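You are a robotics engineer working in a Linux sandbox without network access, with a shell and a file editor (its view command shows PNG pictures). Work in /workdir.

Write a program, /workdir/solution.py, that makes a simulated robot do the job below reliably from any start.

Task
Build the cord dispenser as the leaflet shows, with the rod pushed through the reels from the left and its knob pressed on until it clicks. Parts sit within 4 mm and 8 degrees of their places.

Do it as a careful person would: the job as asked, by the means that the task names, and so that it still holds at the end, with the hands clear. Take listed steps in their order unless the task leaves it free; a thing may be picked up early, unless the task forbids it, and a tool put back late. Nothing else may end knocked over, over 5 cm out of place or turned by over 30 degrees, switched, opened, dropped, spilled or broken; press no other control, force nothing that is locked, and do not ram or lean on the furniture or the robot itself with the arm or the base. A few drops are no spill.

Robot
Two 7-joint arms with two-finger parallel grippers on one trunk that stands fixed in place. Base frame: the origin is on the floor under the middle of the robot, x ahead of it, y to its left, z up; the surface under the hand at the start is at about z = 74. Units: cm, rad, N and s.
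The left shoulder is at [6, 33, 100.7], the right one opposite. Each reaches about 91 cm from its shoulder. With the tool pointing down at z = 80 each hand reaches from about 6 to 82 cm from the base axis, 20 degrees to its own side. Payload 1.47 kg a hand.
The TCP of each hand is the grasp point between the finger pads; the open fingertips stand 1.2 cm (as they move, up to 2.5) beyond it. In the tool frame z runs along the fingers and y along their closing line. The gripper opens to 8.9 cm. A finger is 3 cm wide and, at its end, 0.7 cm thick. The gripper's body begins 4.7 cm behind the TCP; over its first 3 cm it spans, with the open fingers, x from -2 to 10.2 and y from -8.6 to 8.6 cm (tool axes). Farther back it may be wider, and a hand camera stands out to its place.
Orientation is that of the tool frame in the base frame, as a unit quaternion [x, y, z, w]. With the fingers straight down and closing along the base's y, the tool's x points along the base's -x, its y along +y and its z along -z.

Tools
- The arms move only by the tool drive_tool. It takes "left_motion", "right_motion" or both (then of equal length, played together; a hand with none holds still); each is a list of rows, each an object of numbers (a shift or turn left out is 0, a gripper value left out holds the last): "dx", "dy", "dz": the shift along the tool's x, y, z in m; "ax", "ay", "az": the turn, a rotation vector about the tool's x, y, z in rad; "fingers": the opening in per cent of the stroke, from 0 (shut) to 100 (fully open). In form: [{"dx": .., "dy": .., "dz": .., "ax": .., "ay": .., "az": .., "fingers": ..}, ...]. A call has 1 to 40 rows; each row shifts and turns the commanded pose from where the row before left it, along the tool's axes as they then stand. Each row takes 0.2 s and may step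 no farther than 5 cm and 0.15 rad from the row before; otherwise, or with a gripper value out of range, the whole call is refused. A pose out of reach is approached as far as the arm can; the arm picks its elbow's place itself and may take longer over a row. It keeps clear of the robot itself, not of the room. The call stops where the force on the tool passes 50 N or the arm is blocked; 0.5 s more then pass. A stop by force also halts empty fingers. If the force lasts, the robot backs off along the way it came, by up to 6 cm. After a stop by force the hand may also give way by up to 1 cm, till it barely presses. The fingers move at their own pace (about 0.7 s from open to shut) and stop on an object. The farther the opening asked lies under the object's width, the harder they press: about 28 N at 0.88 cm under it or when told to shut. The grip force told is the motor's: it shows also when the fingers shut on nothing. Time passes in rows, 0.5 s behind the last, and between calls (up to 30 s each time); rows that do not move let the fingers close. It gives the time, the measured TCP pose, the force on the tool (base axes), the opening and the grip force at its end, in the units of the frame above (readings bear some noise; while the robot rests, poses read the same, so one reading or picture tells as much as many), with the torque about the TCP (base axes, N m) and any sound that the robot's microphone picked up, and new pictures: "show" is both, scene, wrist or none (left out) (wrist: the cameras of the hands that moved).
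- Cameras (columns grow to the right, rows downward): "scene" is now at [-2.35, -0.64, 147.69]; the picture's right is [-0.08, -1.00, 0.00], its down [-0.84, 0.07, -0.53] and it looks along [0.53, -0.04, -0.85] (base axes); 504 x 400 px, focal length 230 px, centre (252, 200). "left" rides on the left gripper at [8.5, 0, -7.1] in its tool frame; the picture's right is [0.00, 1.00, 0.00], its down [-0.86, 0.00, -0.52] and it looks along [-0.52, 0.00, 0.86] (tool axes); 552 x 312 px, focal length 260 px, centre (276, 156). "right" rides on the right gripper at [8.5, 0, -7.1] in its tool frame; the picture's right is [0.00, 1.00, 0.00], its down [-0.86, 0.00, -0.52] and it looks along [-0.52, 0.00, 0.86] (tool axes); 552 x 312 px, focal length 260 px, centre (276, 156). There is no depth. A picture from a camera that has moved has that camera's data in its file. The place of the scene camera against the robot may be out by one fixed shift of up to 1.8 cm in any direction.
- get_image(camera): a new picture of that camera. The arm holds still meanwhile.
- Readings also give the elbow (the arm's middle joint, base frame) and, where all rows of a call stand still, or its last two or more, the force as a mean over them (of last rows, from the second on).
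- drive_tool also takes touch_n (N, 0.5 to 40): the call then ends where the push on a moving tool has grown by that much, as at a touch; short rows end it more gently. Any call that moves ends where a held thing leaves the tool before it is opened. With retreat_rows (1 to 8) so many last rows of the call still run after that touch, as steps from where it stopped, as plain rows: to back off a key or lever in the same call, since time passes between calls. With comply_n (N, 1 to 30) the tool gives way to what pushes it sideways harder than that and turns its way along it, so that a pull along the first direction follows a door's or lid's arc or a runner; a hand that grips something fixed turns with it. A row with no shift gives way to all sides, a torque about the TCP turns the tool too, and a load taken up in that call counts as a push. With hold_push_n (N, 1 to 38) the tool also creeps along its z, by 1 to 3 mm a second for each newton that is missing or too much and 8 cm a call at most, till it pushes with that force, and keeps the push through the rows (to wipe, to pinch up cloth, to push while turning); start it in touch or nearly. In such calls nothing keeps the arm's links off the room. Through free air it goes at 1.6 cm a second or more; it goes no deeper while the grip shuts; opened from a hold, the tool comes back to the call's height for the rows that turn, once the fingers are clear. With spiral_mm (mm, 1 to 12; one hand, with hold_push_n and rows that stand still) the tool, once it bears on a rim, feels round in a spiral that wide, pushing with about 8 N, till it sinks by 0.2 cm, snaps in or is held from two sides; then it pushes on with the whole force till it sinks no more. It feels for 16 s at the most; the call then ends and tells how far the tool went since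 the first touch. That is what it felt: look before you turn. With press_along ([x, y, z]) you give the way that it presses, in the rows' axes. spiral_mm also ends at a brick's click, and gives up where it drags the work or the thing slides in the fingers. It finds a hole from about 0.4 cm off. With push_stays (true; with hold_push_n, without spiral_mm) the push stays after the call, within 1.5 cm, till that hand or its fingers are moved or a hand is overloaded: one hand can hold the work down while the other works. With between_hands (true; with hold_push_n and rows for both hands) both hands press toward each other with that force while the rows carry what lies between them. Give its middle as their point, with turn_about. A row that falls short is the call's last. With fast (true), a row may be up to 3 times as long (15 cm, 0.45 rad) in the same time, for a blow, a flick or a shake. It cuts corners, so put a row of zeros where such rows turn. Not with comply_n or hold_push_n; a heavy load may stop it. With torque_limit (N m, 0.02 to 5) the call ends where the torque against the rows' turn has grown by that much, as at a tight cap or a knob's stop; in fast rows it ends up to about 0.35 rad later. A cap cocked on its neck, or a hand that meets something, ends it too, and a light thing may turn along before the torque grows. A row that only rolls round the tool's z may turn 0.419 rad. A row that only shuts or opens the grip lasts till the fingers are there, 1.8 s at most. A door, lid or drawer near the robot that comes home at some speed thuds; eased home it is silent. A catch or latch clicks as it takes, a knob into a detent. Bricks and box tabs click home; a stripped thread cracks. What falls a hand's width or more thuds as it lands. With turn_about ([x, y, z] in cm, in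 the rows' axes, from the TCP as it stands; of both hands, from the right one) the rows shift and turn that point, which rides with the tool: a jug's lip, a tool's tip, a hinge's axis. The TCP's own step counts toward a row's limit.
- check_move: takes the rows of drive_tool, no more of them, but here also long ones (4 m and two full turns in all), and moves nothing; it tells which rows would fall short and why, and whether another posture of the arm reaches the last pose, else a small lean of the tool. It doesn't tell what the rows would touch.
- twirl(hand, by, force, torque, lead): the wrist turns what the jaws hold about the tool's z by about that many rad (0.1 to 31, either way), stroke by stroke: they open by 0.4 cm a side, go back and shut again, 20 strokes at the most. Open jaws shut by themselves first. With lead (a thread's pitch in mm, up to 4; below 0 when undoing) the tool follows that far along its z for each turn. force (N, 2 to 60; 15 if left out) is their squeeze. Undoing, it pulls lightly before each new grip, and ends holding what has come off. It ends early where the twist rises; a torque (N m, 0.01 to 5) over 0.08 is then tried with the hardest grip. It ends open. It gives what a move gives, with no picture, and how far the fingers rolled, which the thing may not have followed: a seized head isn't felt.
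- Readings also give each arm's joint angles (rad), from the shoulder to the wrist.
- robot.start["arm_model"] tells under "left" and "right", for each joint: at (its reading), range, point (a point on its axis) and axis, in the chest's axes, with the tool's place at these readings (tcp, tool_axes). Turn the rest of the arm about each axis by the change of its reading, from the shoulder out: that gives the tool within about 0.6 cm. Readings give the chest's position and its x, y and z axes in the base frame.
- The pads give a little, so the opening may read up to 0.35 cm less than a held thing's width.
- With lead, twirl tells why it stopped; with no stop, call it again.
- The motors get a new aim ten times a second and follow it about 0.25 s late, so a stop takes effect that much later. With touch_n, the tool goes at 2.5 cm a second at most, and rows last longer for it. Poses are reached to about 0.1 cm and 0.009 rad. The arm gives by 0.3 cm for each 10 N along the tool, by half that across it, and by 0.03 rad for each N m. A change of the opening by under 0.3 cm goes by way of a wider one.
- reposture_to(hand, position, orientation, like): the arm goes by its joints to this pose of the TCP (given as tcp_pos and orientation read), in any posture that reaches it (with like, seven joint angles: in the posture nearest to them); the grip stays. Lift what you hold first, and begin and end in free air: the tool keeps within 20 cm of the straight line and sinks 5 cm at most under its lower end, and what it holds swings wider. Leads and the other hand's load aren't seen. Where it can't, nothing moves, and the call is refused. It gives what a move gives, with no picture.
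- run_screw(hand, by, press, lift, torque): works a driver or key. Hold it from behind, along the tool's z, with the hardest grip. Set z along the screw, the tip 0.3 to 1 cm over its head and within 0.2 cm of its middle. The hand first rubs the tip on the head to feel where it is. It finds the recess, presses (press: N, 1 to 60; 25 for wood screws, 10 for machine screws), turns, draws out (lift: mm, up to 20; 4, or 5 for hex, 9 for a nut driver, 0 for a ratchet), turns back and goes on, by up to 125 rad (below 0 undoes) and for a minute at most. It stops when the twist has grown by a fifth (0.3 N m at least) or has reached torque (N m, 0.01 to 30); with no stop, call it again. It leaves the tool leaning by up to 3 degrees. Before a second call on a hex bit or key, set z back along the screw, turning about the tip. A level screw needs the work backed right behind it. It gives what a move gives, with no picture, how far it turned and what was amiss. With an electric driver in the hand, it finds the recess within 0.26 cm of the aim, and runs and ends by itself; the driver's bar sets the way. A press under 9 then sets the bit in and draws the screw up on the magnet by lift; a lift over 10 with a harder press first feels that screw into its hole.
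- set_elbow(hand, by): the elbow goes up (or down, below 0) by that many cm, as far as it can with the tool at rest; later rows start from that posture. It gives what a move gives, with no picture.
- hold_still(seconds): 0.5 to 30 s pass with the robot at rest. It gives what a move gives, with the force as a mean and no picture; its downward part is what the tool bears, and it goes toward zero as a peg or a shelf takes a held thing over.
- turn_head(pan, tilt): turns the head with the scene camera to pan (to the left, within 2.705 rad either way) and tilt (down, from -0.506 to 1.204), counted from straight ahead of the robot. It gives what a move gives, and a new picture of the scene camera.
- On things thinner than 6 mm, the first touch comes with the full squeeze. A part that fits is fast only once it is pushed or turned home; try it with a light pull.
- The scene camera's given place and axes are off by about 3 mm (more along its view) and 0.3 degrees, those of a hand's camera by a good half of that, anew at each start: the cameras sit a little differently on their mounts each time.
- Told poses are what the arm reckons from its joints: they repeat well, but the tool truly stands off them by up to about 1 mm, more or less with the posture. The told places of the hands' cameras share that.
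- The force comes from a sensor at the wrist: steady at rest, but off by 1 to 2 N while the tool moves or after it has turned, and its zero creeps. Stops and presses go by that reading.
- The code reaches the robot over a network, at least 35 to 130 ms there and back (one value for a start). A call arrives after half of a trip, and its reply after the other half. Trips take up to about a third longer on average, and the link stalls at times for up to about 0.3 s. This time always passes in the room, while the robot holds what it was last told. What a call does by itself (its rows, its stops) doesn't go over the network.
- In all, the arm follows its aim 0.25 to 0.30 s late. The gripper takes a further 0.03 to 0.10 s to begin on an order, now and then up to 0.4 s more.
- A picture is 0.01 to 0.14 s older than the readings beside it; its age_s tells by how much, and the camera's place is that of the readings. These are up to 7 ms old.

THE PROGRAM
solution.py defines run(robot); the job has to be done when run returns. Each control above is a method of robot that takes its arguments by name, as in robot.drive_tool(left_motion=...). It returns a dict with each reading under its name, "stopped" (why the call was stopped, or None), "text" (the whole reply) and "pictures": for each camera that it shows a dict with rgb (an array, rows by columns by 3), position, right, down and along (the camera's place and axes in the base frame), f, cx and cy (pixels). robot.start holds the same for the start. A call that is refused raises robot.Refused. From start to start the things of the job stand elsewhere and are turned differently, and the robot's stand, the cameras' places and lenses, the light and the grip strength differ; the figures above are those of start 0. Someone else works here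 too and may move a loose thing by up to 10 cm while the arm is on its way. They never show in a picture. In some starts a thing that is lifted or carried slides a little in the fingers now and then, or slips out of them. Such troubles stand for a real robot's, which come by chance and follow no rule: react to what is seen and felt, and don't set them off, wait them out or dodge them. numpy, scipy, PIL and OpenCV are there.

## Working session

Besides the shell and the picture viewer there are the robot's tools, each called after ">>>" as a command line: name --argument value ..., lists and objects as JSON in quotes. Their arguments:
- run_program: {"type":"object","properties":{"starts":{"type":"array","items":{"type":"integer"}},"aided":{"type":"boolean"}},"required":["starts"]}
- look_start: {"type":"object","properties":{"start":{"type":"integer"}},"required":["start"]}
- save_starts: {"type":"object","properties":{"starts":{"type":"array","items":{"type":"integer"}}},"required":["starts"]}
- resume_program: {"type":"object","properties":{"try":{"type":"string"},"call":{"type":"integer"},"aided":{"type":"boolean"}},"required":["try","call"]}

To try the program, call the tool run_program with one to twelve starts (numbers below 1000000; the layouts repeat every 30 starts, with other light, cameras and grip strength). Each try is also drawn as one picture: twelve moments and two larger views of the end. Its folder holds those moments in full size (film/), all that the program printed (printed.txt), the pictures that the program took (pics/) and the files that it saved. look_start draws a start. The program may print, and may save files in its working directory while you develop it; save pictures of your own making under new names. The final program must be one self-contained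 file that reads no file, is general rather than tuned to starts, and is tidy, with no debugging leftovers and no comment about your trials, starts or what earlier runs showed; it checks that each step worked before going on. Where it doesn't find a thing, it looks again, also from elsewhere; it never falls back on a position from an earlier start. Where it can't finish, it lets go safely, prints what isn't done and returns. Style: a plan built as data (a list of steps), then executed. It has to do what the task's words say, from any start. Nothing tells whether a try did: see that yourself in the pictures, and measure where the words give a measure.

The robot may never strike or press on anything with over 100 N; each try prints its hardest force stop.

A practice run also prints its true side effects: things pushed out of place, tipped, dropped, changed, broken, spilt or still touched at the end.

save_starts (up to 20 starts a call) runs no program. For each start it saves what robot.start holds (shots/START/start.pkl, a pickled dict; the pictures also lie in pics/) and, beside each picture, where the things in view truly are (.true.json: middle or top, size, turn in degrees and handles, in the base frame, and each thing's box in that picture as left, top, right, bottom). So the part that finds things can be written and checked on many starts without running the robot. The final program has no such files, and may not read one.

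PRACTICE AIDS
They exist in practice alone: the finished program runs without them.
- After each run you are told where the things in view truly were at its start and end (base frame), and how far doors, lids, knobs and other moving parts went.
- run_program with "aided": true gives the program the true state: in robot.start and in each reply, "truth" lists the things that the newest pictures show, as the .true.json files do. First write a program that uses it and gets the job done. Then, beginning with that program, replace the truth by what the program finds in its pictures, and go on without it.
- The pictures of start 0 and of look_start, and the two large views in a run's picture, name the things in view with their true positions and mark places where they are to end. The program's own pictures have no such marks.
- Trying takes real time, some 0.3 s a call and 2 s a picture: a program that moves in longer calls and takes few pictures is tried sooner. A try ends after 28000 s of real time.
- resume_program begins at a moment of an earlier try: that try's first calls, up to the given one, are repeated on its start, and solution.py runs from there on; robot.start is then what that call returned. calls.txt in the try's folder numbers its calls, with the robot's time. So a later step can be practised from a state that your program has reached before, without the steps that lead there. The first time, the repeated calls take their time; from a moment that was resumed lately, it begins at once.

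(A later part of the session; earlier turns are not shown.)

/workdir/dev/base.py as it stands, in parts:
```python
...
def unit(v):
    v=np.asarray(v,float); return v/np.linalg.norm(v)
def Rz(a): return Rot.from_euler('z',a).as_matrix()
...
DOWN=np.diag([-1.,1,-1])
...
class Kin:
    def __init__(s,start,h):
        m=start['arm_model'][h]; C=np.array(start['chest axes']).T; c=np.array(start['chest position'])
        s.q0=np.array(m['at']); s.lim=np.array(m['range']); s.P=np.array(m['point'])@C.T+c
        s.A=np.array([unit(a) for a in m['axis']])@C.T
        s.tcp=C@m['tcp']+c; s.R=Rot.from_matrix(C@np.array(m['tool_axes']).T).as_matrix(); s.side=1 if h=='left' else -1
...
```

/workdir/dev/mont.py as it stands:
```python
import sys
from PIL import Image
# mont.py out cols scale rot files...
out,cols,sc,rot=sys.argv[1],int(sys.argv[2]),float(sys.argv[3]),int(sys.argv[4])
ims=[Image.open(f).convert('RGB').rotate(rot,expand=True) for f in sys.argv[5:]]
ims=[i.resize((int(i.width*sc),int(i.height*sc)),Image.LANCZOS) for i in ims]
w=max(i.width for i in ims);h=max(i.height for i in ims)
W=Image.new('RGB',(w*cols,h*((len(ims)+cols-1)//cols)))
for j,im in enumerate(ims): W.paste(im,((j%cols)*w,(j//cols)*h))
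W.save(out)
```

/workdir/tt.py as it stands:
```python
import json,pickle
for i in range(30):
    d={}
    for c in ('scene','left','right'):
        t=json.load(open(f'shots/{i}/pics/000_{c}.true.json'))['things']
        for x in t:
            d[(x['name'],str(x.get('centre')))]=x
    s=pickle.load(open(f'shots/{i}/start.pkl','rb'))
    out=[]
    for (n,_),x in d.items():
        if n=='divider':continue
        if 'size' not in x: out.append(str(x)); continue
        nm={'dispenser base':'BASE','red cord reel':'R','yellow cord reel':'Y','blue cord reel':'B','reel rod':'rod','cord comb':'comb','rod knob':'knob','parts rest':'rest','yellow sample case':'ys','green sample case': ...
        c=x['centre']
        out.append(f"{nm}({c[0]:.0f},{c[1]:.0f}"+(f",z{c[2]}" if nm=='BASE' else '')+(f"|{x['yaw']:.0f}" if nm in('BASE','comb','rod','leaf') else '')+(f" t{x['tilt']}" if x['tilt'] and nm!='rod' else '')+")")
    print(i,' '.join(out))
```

View /tmp/a.png

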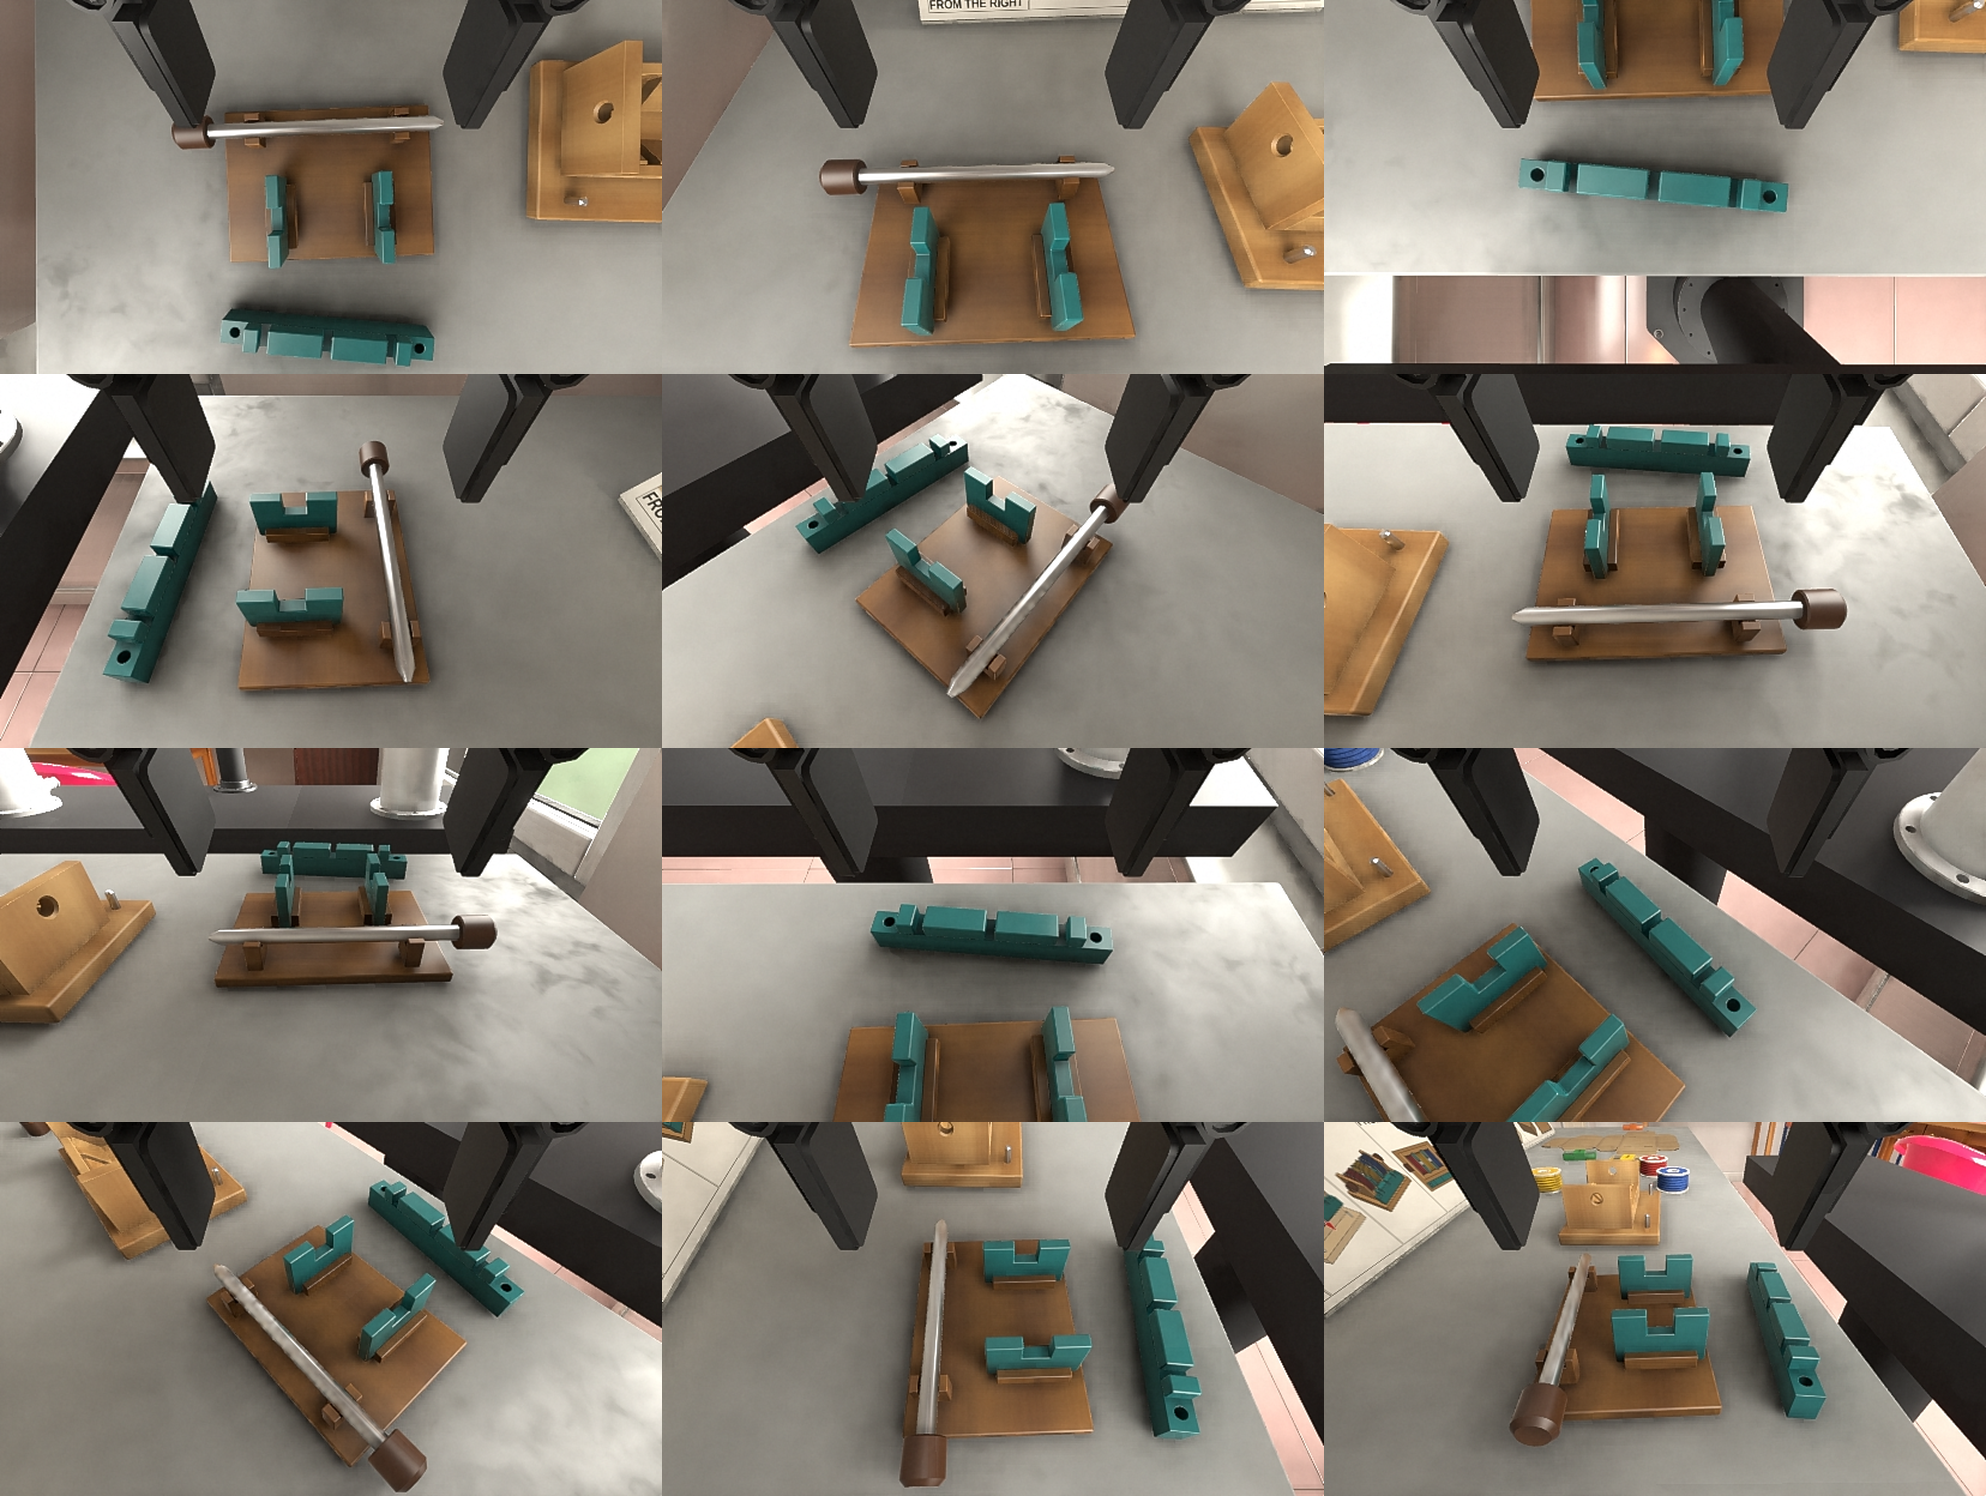

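```bash
cd /workdir
cat > dev/fitlib.py <<'E'
import sys,json,glob; sys.path.insert(0,'/workdir/dev')
from base import *
from PIL import Image
from scipy.optimize import least_squares
from scipy.spatial import ConvexHull
np.set_printoptions(precision=3,suppress=True,linewidth=170)
def load(f):
    d=json.load(open(f.replace('.png','.json'))); d['rgb']=np.array(Image.open(f).convert('RGB')); d['file']=f
    d['R']=Rot.from_matrix(np.array([d['right'],d['down'],d['along']]).T).as_matrix(); d['p']=np.array(d['position'])
    d['im']=cv2.GaussianBlur(np.sqrt(d['rgb'].astype(np.float32)+4)*16,(0,0),0.6)
    return d
def cam(d,c): return d['p']+d['R']@c[:3], d['R']@Rot.from_rotvec(c[3:6]).as_matrix()
def proj(d,c,X):
    p,R=cam(d,c); Y=(X-p)@R
    u=Y[:,:2]/Y[:,2:]
    if len(c)>6: u=u*(1+c[6]+c[7]*(u**2).sum(1,keepdims=True))
    return u*d['f']+[d['cx']-.5,d['cy']-.5]
def boxv(x0,x1,y0,y1,z0,z1): return np.array([[x,y,z] for x in (x0,x1) for y in (y0,y1) for z in (z0,z1)],float)
def hidden(X,o,solids,eps=0.06):
    h=np.zeros(len(X),bool); D=o-X
    for E in solids:
        a=X@E[:,:3].T+E[:,3]+eps; b=D@E[:,:3].T
        with np.errstate(all='ignore'): t=-a/b
        lo=np.where(b<0,t,-np.inf).max(1); hi=np.where(b>0,t,np.inf).min(1)
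        h|=(np.maximum(lo,0)<np.minimum(hi,1))
    return h
def hull(v): return ConvexHull(v).equations
FM=np.zeros((312,552),np.uint8)
for sgn in (1,-1):
    P=np.array([[95,215],[125,200],[150,195],[187,245],[187,258],[160,312],[30,312],[60,270]],float)
    P=np.array([[552-182,312-60],[552-168,312-109],[552-145,312-109],[552-40,312],[552-160,312]],float)
    if sgn<0: P[:,0]=552-P[:,0]
    cv2.fillPoly(FM,[P.astype(np.int32)],1)
FM=cv2.dilate(FM,np.ones((9,9)))
def search(d,uv,n,r):
    s=np.arange(-r-1,r+1.01,0.5); t=np.c_[-n[:,1],n[:,0]]
    pr=0
    for k in (-1,0,1):
        q=(uv[:,None]+s[None,:,None]*n[:,None]+k*t[:,None]).astype(np.float32)
        pr=pr+cv2.remap(d['im'],q[...,0],q[...,1],cv2.INTER_LINEAR,borderMode=cv2.BORDER_REPLICATE)/3
    g=np.linalg.norm(pr[:,2:]-pr[:,:-2],axis=2); s=s[1:-1]
    w=g*np.exp(-.5*(s/r)**2); i=w[:,1:-1].argmax(1)+1; k=np.arange(len(g))
    a,b,c=g[k,i-1],g[k,i],g[k,i+1]
    ok=(b>=a)&(b>=c)&(b>3)
    off=s[i]+0.5*np.clip(0.5*(a-c)/np.minimum(a-2*b+c,-1e-6),-1,1)
    return off,ok*np.minimum(b/10,1)
def seg(a,b,n): 
    a=np.array(a,float);b=np.array(b,float); t=(np.arange(n)+.5)[:,None]/n
    return np.c_[a+t*(b-a),np.tile(unit(b-a),(n,1))]
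def circ(c,ax,r,n):
    ax=unit(ax); u=unit(np.cross(ax,[.3,.5,.81])); v=np.cross(ax,u); t=np.arange(n)[:,None]*2*np.pi/n
    return np.c_[np.array(c)+r*(np.cos(t)*u+np.sin(t)*v),-np.sin(t)*u+np.cos(t)*v]
def sil(a,b,r0,r1,o,n):
    a=np.array(a,float);b=np.array(b,float); ax=unit(b-a); w=o-a; h=w@ax; w=w-h*ax; L=np.linalg.norm(w); u=w/L; v=np.cross(ax,u)
    c=np.clip((r0+(r1-r0)*h/np.linalg.norm(b-a))/L,-1,1); s=np.sqrt(1-c*c)
    return np.vstack([seg(a+r0*(c*u+k*s*v),b+r1*(c*u+k*s*v),n) for k in (1,-1)])
def cylv(a,b,r,r1=None): return np.vstack([circ(a,np.subtract(b,a),r,16)[:,:3],circ(b,np.subtract(b,a),r1 or r,16)[:,:3]])
def fit(model,P,free,views,c,freecam,radii=(6,4,3,2,2,1.5),out=None,zoom=3,show=None):
    def world(P,d,c):
        R=Rz(np.radians(P['yaw'])); t=np.array([P['x'],P['y'],P['z']]); o=R.T@(cam(d,c)[0]-t)
        E,S=model(P,o); return E[:,:3]@R.T+t,E[:,3:]@R.T,E[:,:3],o,S
    P=dict(P); c=np.array(c,float)
    for r in radii:
        obs=[]
        for d in views:
            X,T,Xl,o,S=world(P,d,c); uv=proj(d,c,X); t=proj(d,c,X+.01*T)-uv; t/=np.linalg.norm(t,axis=1,keepdims=True); n=np.c_[-t[:,1],t[:,0]]
            vis=~hidden(Xl,o,[hull(v) for v in S])&(uv[:,0]>3)&(uv[:,0]<548)&(uv[:,1]>3)&(uv[:,1]<308)
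            vis[vis]&=FM[uv[vis,1].astype(int),uv[vis,0].astype(int)]==0
            off,w=search(d,uv,n,r); obs.append((uv+off[:,None]*n,n,w*vis,vis))
        def res(x):
            Q=dict(P); Q.update(zip(free,x)); cc=c.copy(); cc[freecam]=x[len(free):]
            return np.concatenate([((proj(d,cc,world(Q,d,cc)[0])-u)*n).sum(1)[w>0]*w[w>0] for d,(u,n,w,_) in zip(views,obs)]+[(x-x0)*.3])
        x0=np.r_[[P[k] for k in free],c[freecam]]
        s=least_squares(res,x0,loss='cauchy',f_scale=max(.4,r/4),max_nfev=6)
        P.update(zip(free,s.x)); c[freecam]=s.x[len(free):]
    print('mad',np.median(abs(s.fun)).round(3),{k:round(float(P[k]),3) for k in free},'cam',c.round(4))
    if out:
        ims=[]
        for j,(d,(u,n,w,vis)) in enumerate(zip(views,obs)):
            if show is not None and j not in show: continue
            uv=proj(d,c,world(P,d,c)[0])[vis]; m=uv.mean(0).astype(int); H=330//zoom;W=480//zoom
            x0=int(np.clip(m[0]-W,0,552-2*W));y0=int(np.clip(m[1]-H,0,312-2*H))
            im=cv2.resize(d['rgb'][y0:y0+2*H,x0:x0+2*W],None,fx=zoom,fy=zoom,interpolation=cv2.INTER_CUBIC)
            for q in uv: cv2.circle(im,tuple(np.round(((q-[x0,y0])+.5)*zoom*4-2).astype(int)),5,(255,0,255),-1,cv2.LINE_AA,2)
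            ims.append(im[::-1,::-1])
        if len(ims)%2: ims.append(ims[0]*0)
        Image.fromarray(np.vstack([np.hstack(ims[k:k+2]) for k in range(0,len(ims),2)])).save(out)
    return P,c
E
cat > dev/fit_base.py <<'E'
from fitlib import *
def model(P,o):
    g=type('g',(),P); E=[];S=[]
    L,W=g.L,g.W
    for z in (0,g.pz):
        for s in (1,-1): E+= [seg([-L,s*W,z],[L,s*W,z],24),seg([s*L,-W,z],[s*L,W,z],16)]
    S.append(boxv(-L,L,-W,W,0,g.pz))
    y0,y1=g.ay-g.wd,g.ay+g.wd
    for s in (1,-1):
        S.append(boxv(s*g.wi,s*g.wo,y0,y1,0,g.wz))
        for x in (g.wi,g.wo):
            E+=[seg([s*x,y0,g.wz],[s*x,y1,g.wz],14)]
            for y in (y0,y1): E+=[seg([s*x,y,g.rz if x==g.wi else g.pz],[s*x,y,g.wz],7)]
        for y in (y0,y1): E+=[seg([s*g.wi,y,g.wz],[s*g.wo,y,g.wz],2)]
        E+=[circ([s*g.wi,g.ay,g.hz],[1,0,0],g.hi,16),circ([s*g.wo,g.ay,g.hz],[1,0,0],g.ho,16)]
        S.append(boxv(-g.wi,g.wi,g.ay+s*g.ri,g.ay+s*g.wd,0,g.rz))
        E+=[seg([-g.wi,g.ay+s*y,g.rz],[g.wi,g.ay+s*y,g.rz],20) for y in (g.ri,g.wd)]
        for a,b in ((-g.wi,-g.sx-g.sw),(-g.sx+g.sw,g.sx-g.sw),(g.sx+g.sw,g.wi)):
            S.append(np.array([[x,g.ay+s*y,z] for x in (a,b) for y,z in ((g.v0,g.v0z),(g.v1,g.v1z),(g.v1,g.pz))]))
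            E+=[seg([a,g.ay+s*g.v0,g.v0z],[b,g.ay+s*g.v0,g.v0z],5)]
            for x in (a,b):
                if abs(x)<5: E+=[seg([x,g.ay+s*g.v0,g.v0z],[x,g.ay+s*g.v1,g.v1z],6)]
        E+=[sil([s*g.px,g.py,g.pz+.1],[s*g.px,g.py,g.ph],g.pr,g.pr,o,5)]
    return np.vstack(E),S
P=dict(x=44.2,y=-3.2,z=74,yaw=-92,L=8.5,W=5.65,pz=1.2,ay=1.6,wd=3.65,wi=6.1,wo=7.0,wz=6.2,hz=4.4,hi=.6,ho=.7,ri=2.95,rz=3.0,sx=2.1,sw=.42,v0=1.0,v0z=1.25,v1=2.9,v1z=3.0,px=6.5,py=-4,ph=2.6,pr=.3)
V=[load(f'/workdir/runs/005_start3/pics/{n:03d}_left.png') for n in (2,3,5,6,8)]+[load(f'/workdir/runs/006_start3/pics/{n:03d}_left.png') for n in (18,19,20,21,23,24,25)]
P,c=fit(model,P,['x','y','yaw','pz','ay','wd','wi','wo'],V,np.zeros(8),[0,1,2,3,4,5],radii=(6,4,3))
P,c=fit(model,P,[k for k in P if k not in ('z',)],V,c,[0,1,2,3,4,5,6,7],radii=(4,3,2,2,1.5),out='/tmp/a.png',show=(0,2,3,6))
E
cd dev; time python3 fit_base.py
```

```text
mad 0.693 {'x': 44.29, 'y': -3.045, 'yaw': -91.607, 'pz': 1.274, 'ay': 1.218, 'wd': 3.748, 'wi': 6.055, 'wo': 7.026} cam [ 0.062 -0.056 -0.202  0.011 -0.005 -0.003  0.     0.   ]
mad 0.383 {'x': 44.324, 'y': -3.037, 'yaw': -91.452, 'L': 8.426, 'W': 5.524, 'pz': 1.274, 'ay': 1.14, 'wd': 3.671, 'wi': 5.997, 'wo': 6.982, 'wz': 6.071, 'hz': 4.764, 'hi': 0.523, 'ho': 0.623, 'ri': 2.833, 'rz': 3.292, 'sx': 2.137, 'sw': 0.424, 'v0': 0.97, 'v0z': 1.436, 'v1': 3.278, 'v1z': 3.555, 'px': 6.371, 'py': -4.244, 'ph': 2.9, 'pr': 0.275} cam [-0.018 -0.167 -0.052  0.005 -0.002 -0.005  0.009 -0.03 ]
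real	0m20.155s
user	0m23.883s
sys	0m0.164s
```

View /tmp/a.png

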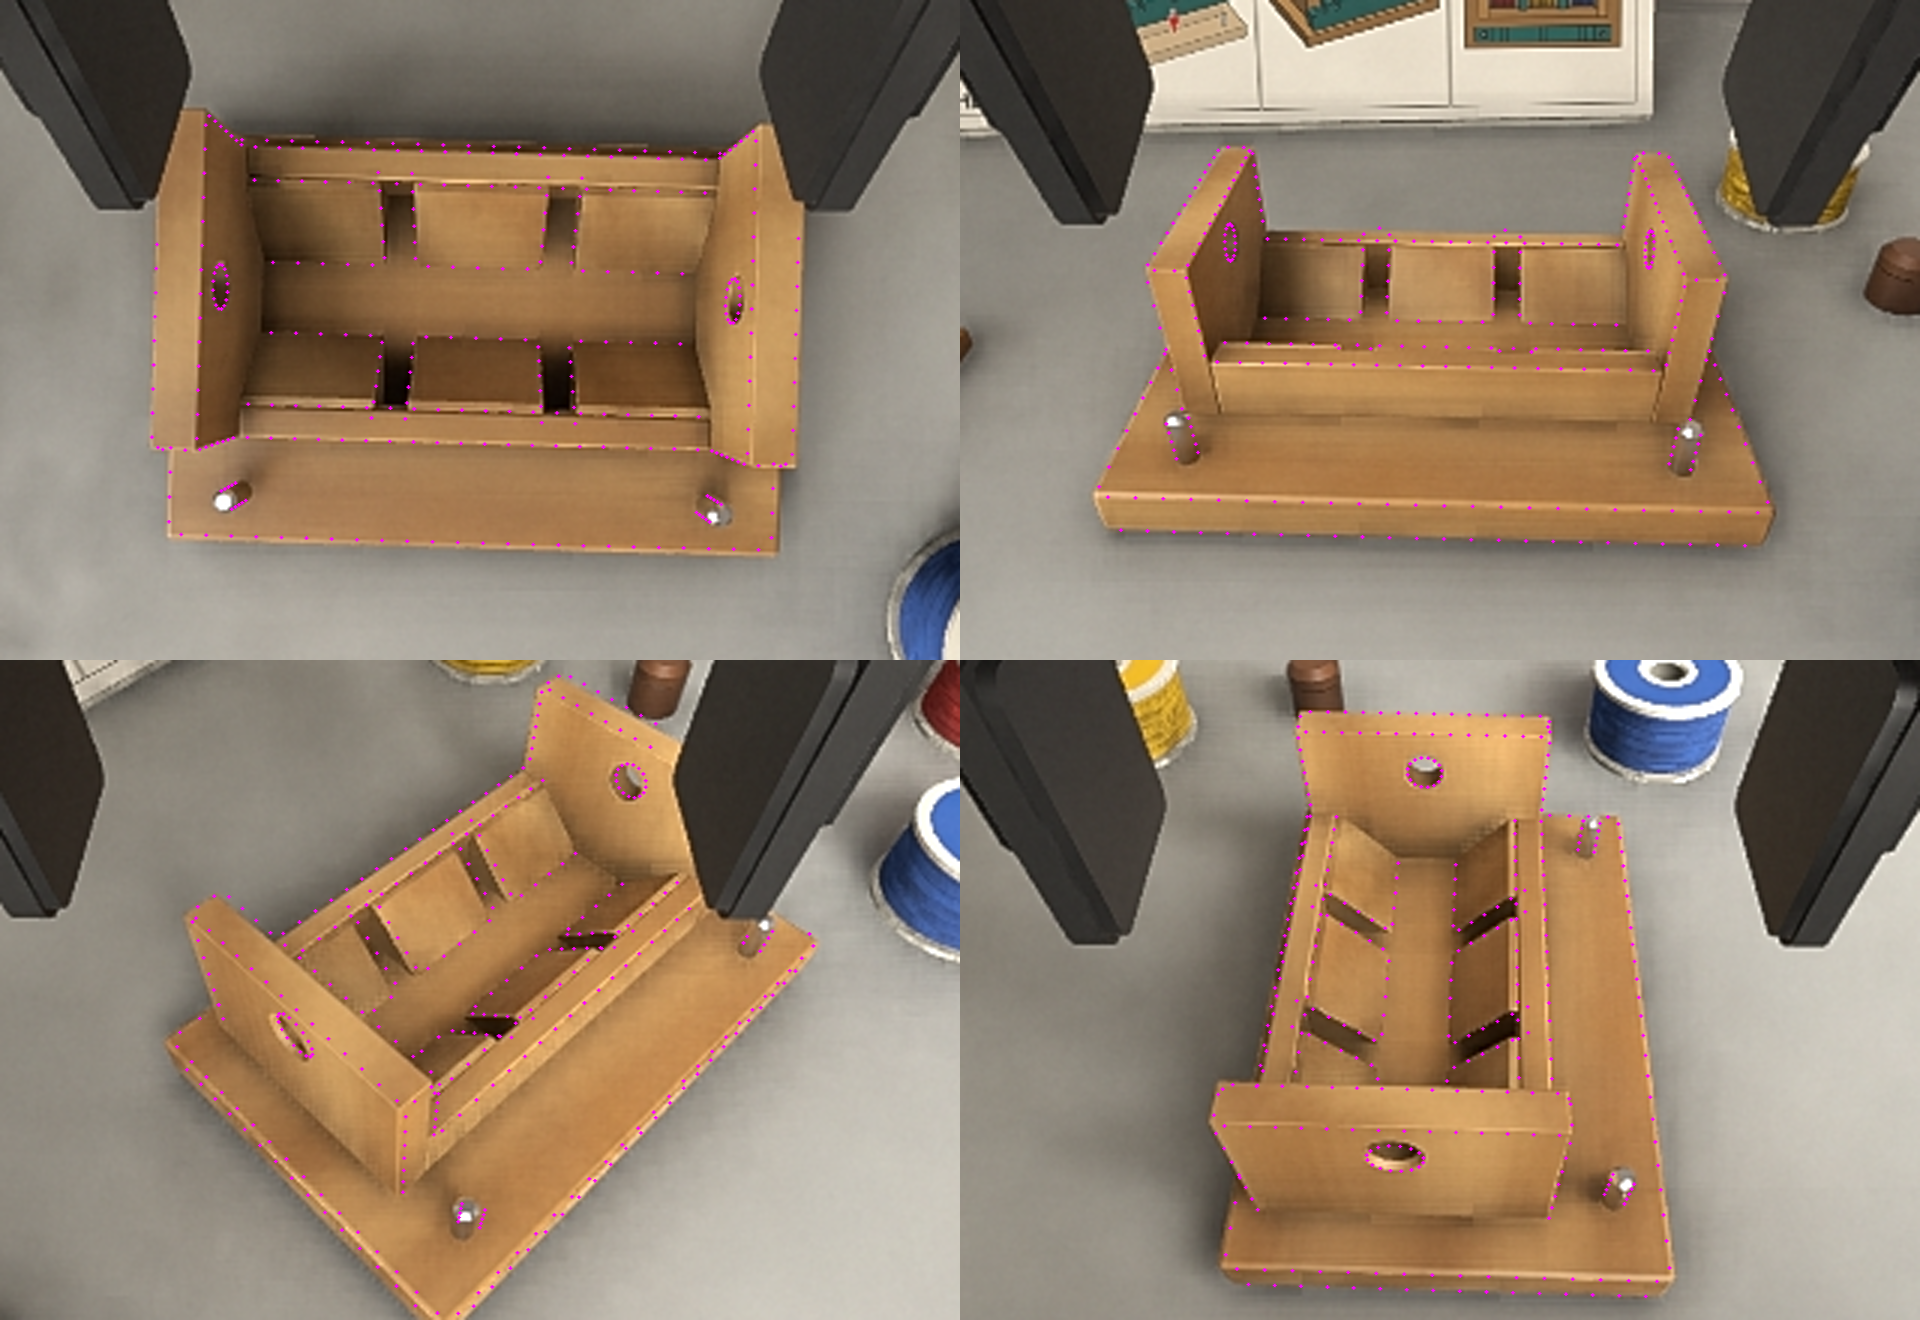

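```bash
cd /workdir/dev; python3 - <<'E'
s=open('fitlib.py').read()
s=s.replace("def cam(d,c): return d['p']+d['R']@c[:3], d['R']@Rot.from_rotvec(c[3:6]).as_matrix()",
"def cam(d,c):\n    c=c[:6]+d.get('e',0); return d['p']+d['R']@c[:3], d['R']@Rot.from_rotvec(c[3:6]).as_matrix()")
a=s.index("        def res(x):"); b=s.index("    print('mad'")
s=s[:a]+'''        nf=len(free); ng=nf+len(freecam); N=ng+6*len(views)*perview
        for it in range(3):
            H=np.zeros((N,N)); gr=np.zeros(N); allr=[]
            for j,(d,(u,n,w,_)) in enumerate(zip(views,obs)):
                d.setdefault('e',np.zeros(6))
                f=lambda X,cc:((proj(d,cc,X)-u)*n).sum(1)
                X=world(P,d,c)[0]; r0=f(X,c); J=np.zeros((len(r0),N))
                for i,k in enumerate(free):
                    Q=dict(P); Q[k]+=1e-4; J[:,i]=(f(world(Q,d,c)[0],c)-r0)/1e-4
                Jc=np.array([(f(X,c+1e-5*np.eye(8)[i])-r0)/1e-5 for i in range(8)]).T
                J[:,nf:ng]=Jc[:,freecam]
                if perview:
                    sl=slice(ng+6*j,ng+6*j+6); J[:,sl]=Jc[:,:6]; pw=1/np.array([.05]*3+[.002]*3)**2
                    H[sl,sl]+=np.diag(pw); gr[sl]+=pw*d['e']
                W=w/(1+(r0/max(.4,r/4))**2)
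                H+=J.T@(J*W[:,None]); gr+=J.T@(W*r0); allr.append(r0[w>0])
            dx=-np.linalg.solve(H+np.eye(N)*.3,gr)
            for i,k in enumerate(free): P[k]+=dx[i]
            c[freecam]+=dx[nf:ng]
            if perview:
                for j,d in enumerate(views): d['e']=d['e']+dx[ng+6*j:ng+6*j+6]
'''+s[b:]
s=s.replace("np.median(abs(s.fun))","np.median(abs(np.concatenate(allr)))").replace("show=None):","show=None,perview=1):")
open('fitlib.py','w').write(s)
E
python3 - <<'E'
s=open('/workdir/dev/fit_base.py').read()
a=s.index("P=dict(")
s=s[:a]+'''P=dict(x=44.2,y=-3.2,z=74,yaw=-92,L=8.5,W=5.65,pz=1.2,ay=1.15,wd=3.7,wi=6.05,wo=7.05,wz=6.2,hz=4.8,hi=.55,ho=.7,ri=2.9,rz=3.3,sx=2.15,sw=.45,v0=1.0,v0z=1.4,v1=2.7,v1z=3.1,px=6.4,py=-4.3,ph=2.6,pr=.3)
V=[load(f'/workdir/runs/005_start3/pics/{n:03d}_left.png') for n in (2,3,5,6,8)]+[load(f'/workdir/runs/006_start3/pics/{n:03d}_left.png') for n in (18,19,20,21,23,24,25)]
P,c=fit(model,P,['x','y','yaw','pz','ay','wd','wi','wo'],V,np.zeros(8),[0,1,2,3,4,5],radii=(6,4,3))
fr=[k for k in P if k not in ('z','v1','ph')]
P,c=fit(model,P,fr,V,c,[0,1,2,3,4,5],radii=(3,2,2,1.5))
for d in V: print(d['file'][-12:],d['age_s'],d['e'][:3],d['e'][3:]*1000)
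P,c=fit(model,P,fr,V,c,[0,1,2,3,4,5,6,7],radii=(2,2,1.5,1.5),out='/tmp/a.png',show=(3,6),zoom=4)
'''
open('/workdir/dev/fit_base.py','w').write(s)
E
time python3 fit_base.py
```

```text
mad 0.429 {'x': 44.339, 'y': -3.038, 'yaw': -91.416, 'pz': 1.291, 'ay': 1.142, 'wd': 3.704, 'wi': 6.044, 'wo': 7.016} cam [-0.125 -0.249 -0.191  0.001  0.002 -0.005  0.     0.   ]
mad 0.2 {'x': 44.308, 'y': -3.024, 'yaw': -91.549, 'L': 8.436, 'W': 5.603, 'pz': 1.172, 'ay': 1.147, 'wd': 3.661, 'wi': 5.973, 'wo': 6.957, 'wz': 5.941, 'hz': 4.676, 'hi': 0.526, 'ho': 0.674, 'ri': 2.872, 'rz': 3.106, 'sx': 2.134, 'sw': 0.429, 'v0': 0.973, 'v0z': 1.357, 'v1z': 3.016, 'px': 6.383, 'py': -4.219, 'pr': 0.282} cam [-0.098 -0.359  0.198 -0.001  0.001 -0.003  0.     0.   ]
002_left.png 0.107 [0.045 0.026 0.111] [-0.901  1.591 -0.071]
003_left.png 0.11 [0.004 0.016 0.009] [-0.493  0.389 -0.469]
005_left.png 0.119 [ 0.033 -0.052 -0.061] [ 0.43   1.271 -0.314]
006_left.png 0.116 [-0.087  0.051 -0.003] [-1.698 -2.149  0.412]
008_left.png 0.104 [ 0.021  0.035 -0.019] [-0.831  1.039  0.135]
018_left.png 0.104 [-0.015 -0.036  0.01 ] [ 2.837 -1.48  -0.241]
019_left.png 0.094 [ 0.005 -0.014  0.002] [ 0.102 -0.314  0.456]
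020_left.png 0.111 [-0.004 -0.02  -0.024] [ 1.179  0.444 -0.482]
021_left.png 0.111 [ 0.019  0.031 -0.002] [-1.677 -0.12   0.715]
023_left.png 0.103 [ 0.002 -0.054 -0.072] [ 1.398 -0.125  0.925]
024_left.png 0.101 [ 0.02   0.059 -0.005] [-1.24   0.686  0.256]
025_left.png 0.102 [-0.045 -0.043  0.055] [ 0.895 -1.232 -1.322]
mad 0.199 {'x': 44.305, 'y': -3.021, 'yaw': -91.596, 'L': 8.41, 'W': 5.586, 'pz': 1.166, 'ay': 1.146, 'wd': 3.652, 'wi': 5.957, 'wo': 6.939, 'wz': 5.914, 'hz': 4.651, 'hi': 0.527, 'ho': 0.672, 'ri': 2.865, 'rz': 3.083, 'sx': 2.128, 'sw': 0.428, 'v0': 0.97, 'v0z': 1.352, 'v1z': 3.009, 'px': 6.364, 'py': -4.206, 'pr': 0.28} cam [-0.1   -0.38   0.169 -0.002  0.001 -0.002  0.005  0.005]
real	0m11.759s
user	0m22.618s
sys	0m0.060s
```

View /tmp/a.png

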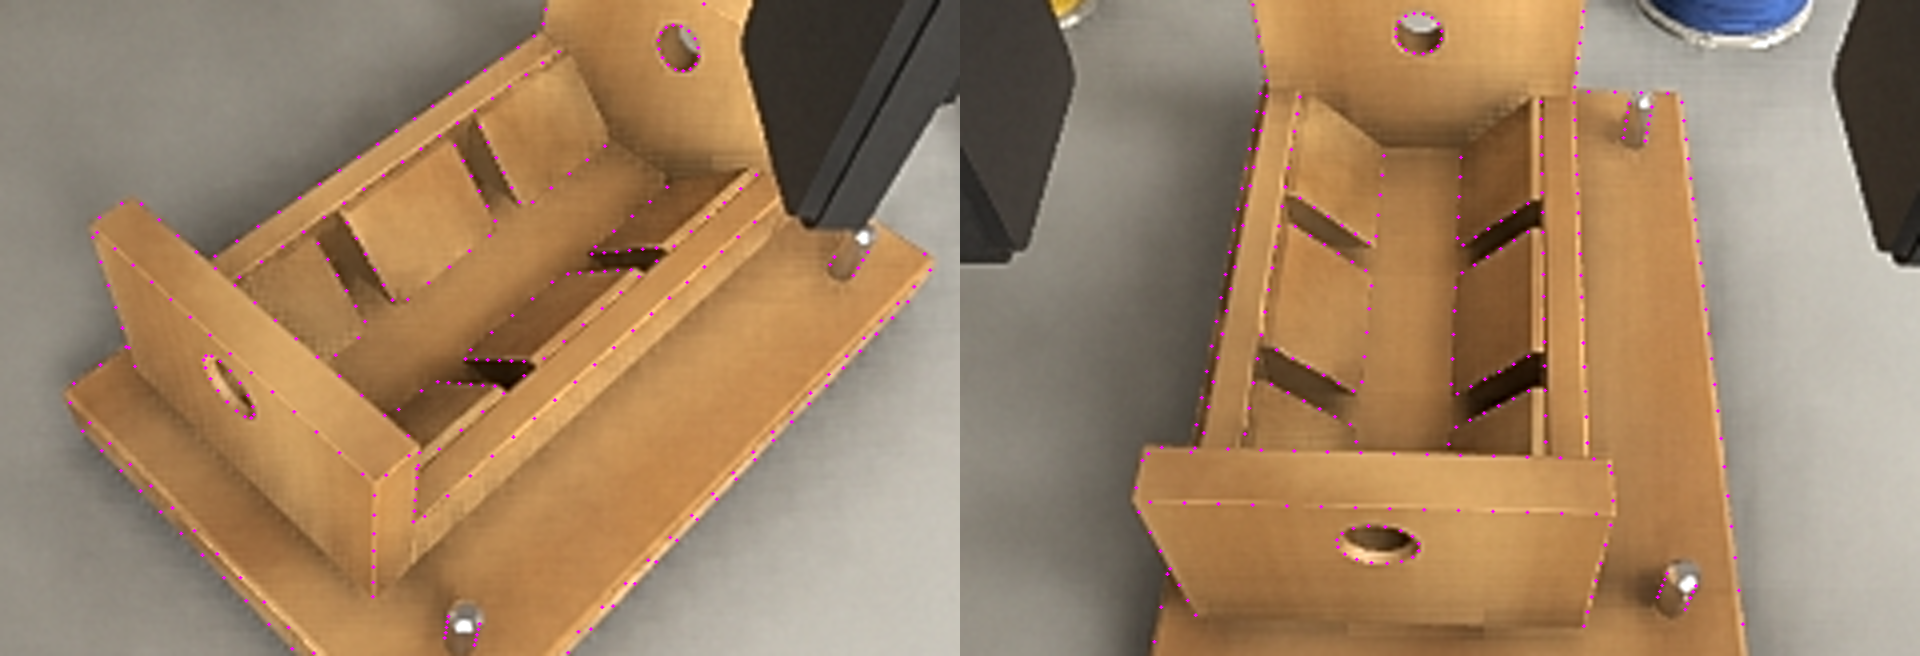

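```bash
cd /workdir/dev; cat > fit_rest.py <<'E'
from fitlib import *
def boxe(x0,x1,y0,y1,z0,z1,d=.5,bottom=True):
    E=[]; n=lambda a,b:max(1,int(abs(a-b)/d))
    for z in ((z0,z1) if bottom else (z1,)):
        for y in (y0,y1): E.append(seg([x0,y,z],[x1,y,z],n(x0,x1)) )
        for x in (x0,x1): E.append(seg([x,y0,z],[x,y1,z],n(y0,y1)))
    return E
def rest(P,o):
    g=type('g',(),P); E=[];S=[]
    for z in (0,g.pz):
        for s in (1,-1): E+= [seg([-g.L,s*g.W,z],[g.L,s*g.W,z],24),seg([s*g.L,-g.W,z],[s*g.L,g.W,z],16)]
    S.append(boxv(-g.L,g.L,-g.W,g.W,0,g.pz))
    for cx in (-g.dx,g.dx):
        for s in (1,-1):
            S+=[boxv(cx-g.t,cx+g.t,g.dy+s*g.n,g.dy+s*g.w,g.pz,g.h),boxv(cx+s*g.t,cx+s*g.rx,g.dy-g.rw,g.dy+g.rw,g.pz,g.rh)]
            for k in (1,-1):
                x=cx+k*g.t
                E+=[seg([x,g.dy+s*g.n,g.h],[x,g.dy+s*g.w,g.h],5),seg([x,g.dy+s*g.w,g.pz],[x,g.dy+s*g.w,g.h],8),seg([x,g.dy+s*g.n,g.nz],[x,g.dy+s*g.n,g.h],3)]
                E+=[seg([cx+s*g.t,g.dy+k*g.rw,g.rh],[cx+s*g.rx,g.dy+k*g.rw,g.rh],2),seg([cx+s*g.rx,g.dy+k*g.rw,g.rh],[cx+s*g.rx,g.dy+k*g.rw,g.pz],3)]
            E+=[seg([cx-g.t,g.dy+s*y,g.h],[cx+g.t,g.dy+s*y,g.h],3) for y in (g.n,g.w)]
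            E+=[seg([cx+s*g.t,g.dy-g.n,g.nz],[cx+s*g.t,g.dy+g.n,g.nz],4)]
            E+=[seg([cx+s*x,g.dy-g.rw,g.rh],[cx+s*x,g.dy+g.rw,g.rh],8) for x in (g.t,g.rx)]
        S.append(boxv(cx-g.t,cx+g.t,g.dy-g.w,g.dy+g.w,g.pz,g.nz))
    A=lambda x:np.array([x,g.ry,g.rz+g.sl*x])
    E+=[sil(A(g.h1+.3),A(g.t0),g.r,g.r,o,24),sil(A(g.t0),A(g.t1),g.r,g.tr,o,4),circ(A(g.t1),[1,0,0],g.tr,8),sil(A(g.h0+g.ch),A(g.h1),g.hr,g.hr,o,6),circ(A(g.h1),[1,0,0],g.hr,20),circ(A(g.h0),[1,0,0],g.hr2,20),sil(A(g.h0),A(g.h0+g.ch),g.hr2,g.hr,o,2)]
    S+=[cylv(A(g.h1),A(g.t0),g.r),cylv(A(g.t0),A(g.t1),g.r,g.tr),cylv(A(g.h0+g.ch),A(g.h1),g.hr),cylv(A(g.h0),A(g.h0+g.ch),g.hr2,g.hr)]
    return np.vstack(E),S
def comb(P,o):
    g=type('g',(),P); E=[];S=[boxv(-g.L,g.L,-g.W,g.W,0,g.e)]
    for s in (1,-1):
        E+=[seg([-g.L,s*g.W,0],[g.L,s*g.W,0],24),seg([s*g.L,-g.W,0],[s*g.L,g.W,0],4),seg([s*g.L,-g.W,g.e],[s*g.L,g.W,g.e],4),circ([s*g.px,0,g.e],[0,0,1],g.hr,12)]
        for k in (1,-1): E+=[seg([s*g.L,k*g.W,0],[s*g.L,k*g.W,g.e],5),seg([s*g.L,k*g.W,g.e],[s*g.x4,k*g.W,g.e],4)]
        for a,b,n in ((g.x1,g.x2,8),(g.x3,g.x4,3)):
            S.append(boxv(s*a,s*b,-g.W,g.W,0,g.h))
            for k in (1,-1): E+=[seg([s*a,k*g.W,g.h],[s*b,k*g.W,g.h],n)]+[seg([s*x,k*g.W,g.e],[s*x,k*g.W,g.h],2) for x in (a,b)]
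            E+=[seg([s*x,-g.W,g.h],[s*x,g.W,g.h],4) for x in (a,b)]
    return np.vstack(E),S
ld=lambda ns:[load(f'/workdir/runs/006_start3/pics/{n:03d}_left.png') for n in ns]
c=np.r_[-0.098,-0.359+.1,0.198-.17,-0.001,0.001,-0.003,0,0]
P=dict(x=41.5,y=20.2,z=74,yaw=-88,L=7.5,W=5.5,pz=.8,dx=3.5,dy=-2.2,t=.4,w=2.85,n=.85,h=4.5,nz=3.3,rx=1.0,rw=2.2,rh=1.9,ry=3.7,rz=2.7,sl=0,h0=-10.2,h1=-8,ch=.35,hr=1.1,hr2=.85,r=.45,t0=6.7,t1=7.6,tr=.2)
V=ld((2,3,7,8,10,11,15,16,18))
P,c=fit(rest,P,['x','y','yaw','ry','dy'],V,c,[],radii=(6,4,3))
P,c=fit(rest,P,[k for k in P if k not in ('z','ch')],V,c,[],radii=(4,3,2,2,1.5),out='/tmp/a.png',show=(3,8))
P=dict(x=30.7,y=20.4,z=74,yaw=-95,L=7.4,W=.8,e=2.0,h=3,px=6.4,hr=.38,x1=.3,x2=4,x3=4.6,x4=5.4)
V=ld((2,4,7,8,10,12,14,15,16))
P,c=fit(comb,P,['x','y','yaw'],V,c,[],radii=(6,4,3))
P,c=fit(comb,P,[k for k in P if k not in ('z','ch')],V,c,[],radii=(4,3,2,2,1.5),out='/tmp/b.png',show=(5,6))
def reel(P,o):
    g=type('g',(),P); Z=[0,0,1]
    return np.vstack([circ([0,0,g.h],Z,r,32) for r in (g.r,g.r1,g.r2,g.r3)]+[circ([0,0,0],Z,g.r,32),circ([0,0,g.h-g.t],Z,g.r,32),sil([0,0,.3],[0,0,g.h-.3],g.rc,g.rc,o,6)]),[cylv([0,0,0],[0,0,g.h],g.rc),cylv([0,0,g.h-g.t],[0,0,g.h],g.r)]
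def knob(P,o):
    g=type('g',(),P); Z=[0,0,1]
    return np.vstack([circ([0,0,g.h],Z,g.r1,20),circ([0,0,0],Z,g.r,20),circ([0,0,g.h1],Z,g.r,20),sil([0,0,0],[0,0,g.h1],g.r,g.r,o,6)]),[cylv([0,0,0],[0,0,g.h1],g.r),cylv([0,0,g.h1],[0,0,g.h],g.r,g.r1)]
ld=lambda ns:[load(f'/workdir/runs/005_start3/pics/{n:03d}_right.png') for n in ns]
V=ld((29,31,32))
P,c=fit(reel,dict(x=36.1,y=-18,z=74,yaw=0),[],V,np.zeros(8),[],radii=()) if 0 else (dict(x=36.1,y=-18,z=74,yaw=0,h=3,t=.2,r=2.8,r1=2.4,r2=1.15,r3=.7,rc=2.6),np.zeros(8))
P,c=fit(reel,P,['x','y'],V,c,[0,1,2],radii=(5,3,2))
P,c=fit(reel,P,['x','y','r1','r2','r3','rc','t'],V,c,[0,1,2],radii=(3,2,1.5),out='/tmp/c.png',show=(1,2),zoom=5)
V=ld((25,27,28,35))
P=dict(x=50.1,y=-20.1,z=74,yaw=0,h=2.2,h1=1.9,r=1.1,r1=.85)
P,c=fit(knob,P,['x','y'],V,c,[],radii=(5,3,2))
P,c=fit(knob,P,['x','y','h','h1','r','r1'],V,c,[],radii=(2,2,1.5),out='/tmp/d.png',show=(0,2),zoom=8)
Image.fromarray(np.vstack([np.array(Image.open(f'/tmp/{k}.png'))[100:560] for k in 'abcd'])).save('/tmp/e.png')
E
time python3 fit_rest.py
```

```text
mad 0.534 {'x': 41.378, 'y': 20.252, 'yaw': -88.006, 'ry': 3.756, 'dy': -2.263} cam [-0.098 -0.259  0.028 -0.001  0.001 -0.003  0.     0.   ]
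mad 0.325 {'x': 41.451, 'y': 20.284, 'yaw': -87.923, 'L': 7.423, 'W': 5.431, 'pz': 0.66, 'dx': 3.476, 'dy': -2.262, 't': 0.384, 'w': 2.786, 'n': 0.83, 'h': 4.388, 'nz': 3.06, 'rx': 1.019, 'rw': 2.215, 'rh': 1.643, 'ry': 3.701, 'rz': 2.631, 'sl': 0.001, 'h0': -9.929, 'h1': -7.803, 'hr': 1.065, 'hr2': 0.791, 'r': 0.474, 't0': 7.016, 't1': 7.715, 'tr': 0.152} cam [-0.098 -0.259  0.028 -0.001  0.001 -0.003  0.     0.   ]
mad 0.52 {'x': 30.542, 'y': 20.406, 'yaw': -95.077} cam [-0.098 -0.259  0.028 -0.001  0.001 -0.003  0.     0.   ]
mad 0.208 {'x': 30.633, 'y': 20.413, 'yaw': -95.065, 'L': 7.315, 'W': 0.743, 'e': 1.984, 'h': 2.97, 'px': 6.349, 'hr': 0.329, 'x1': 0.32, 'x2': 3.92, 'x3': 4.554, 'x4': 5.485} cam [-0.098 -0.259  0.028 -0.001  0.001 -0.003  0.     0.   ]
mad 0.465 {'x': 36.291, 'y': -17.87} cam [0.138 0.337 0.435 0.    0.    0.    0.    0.   ]
mad 0.105 {'x': 36.304, 'y': -17.861, 'r1': 2.353, 'r2': 1.112, 'r3': 0.691, 'rc': 2.614, 't': 0.019} cam [0.165 0.356 0.561 0.    0.    0.    0.    0.   ]
mad 0.494 {'x': 50.257, 'y': -19.971} cam [0.165 0.356 0.561 0.    0.    0.    0.    0.   ]
mad 0.126 {'x': 50.347, 'y': -19.907, 'h': 2.157, 'h1': 1.83, 'r': 1.07, 'r1': 0.794} cam [0.165 0.356 0.561 0.    0.    0.    0.    0.   ]
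real	0m15.996s
user	0m27.607s
sys	0m0.100s
```

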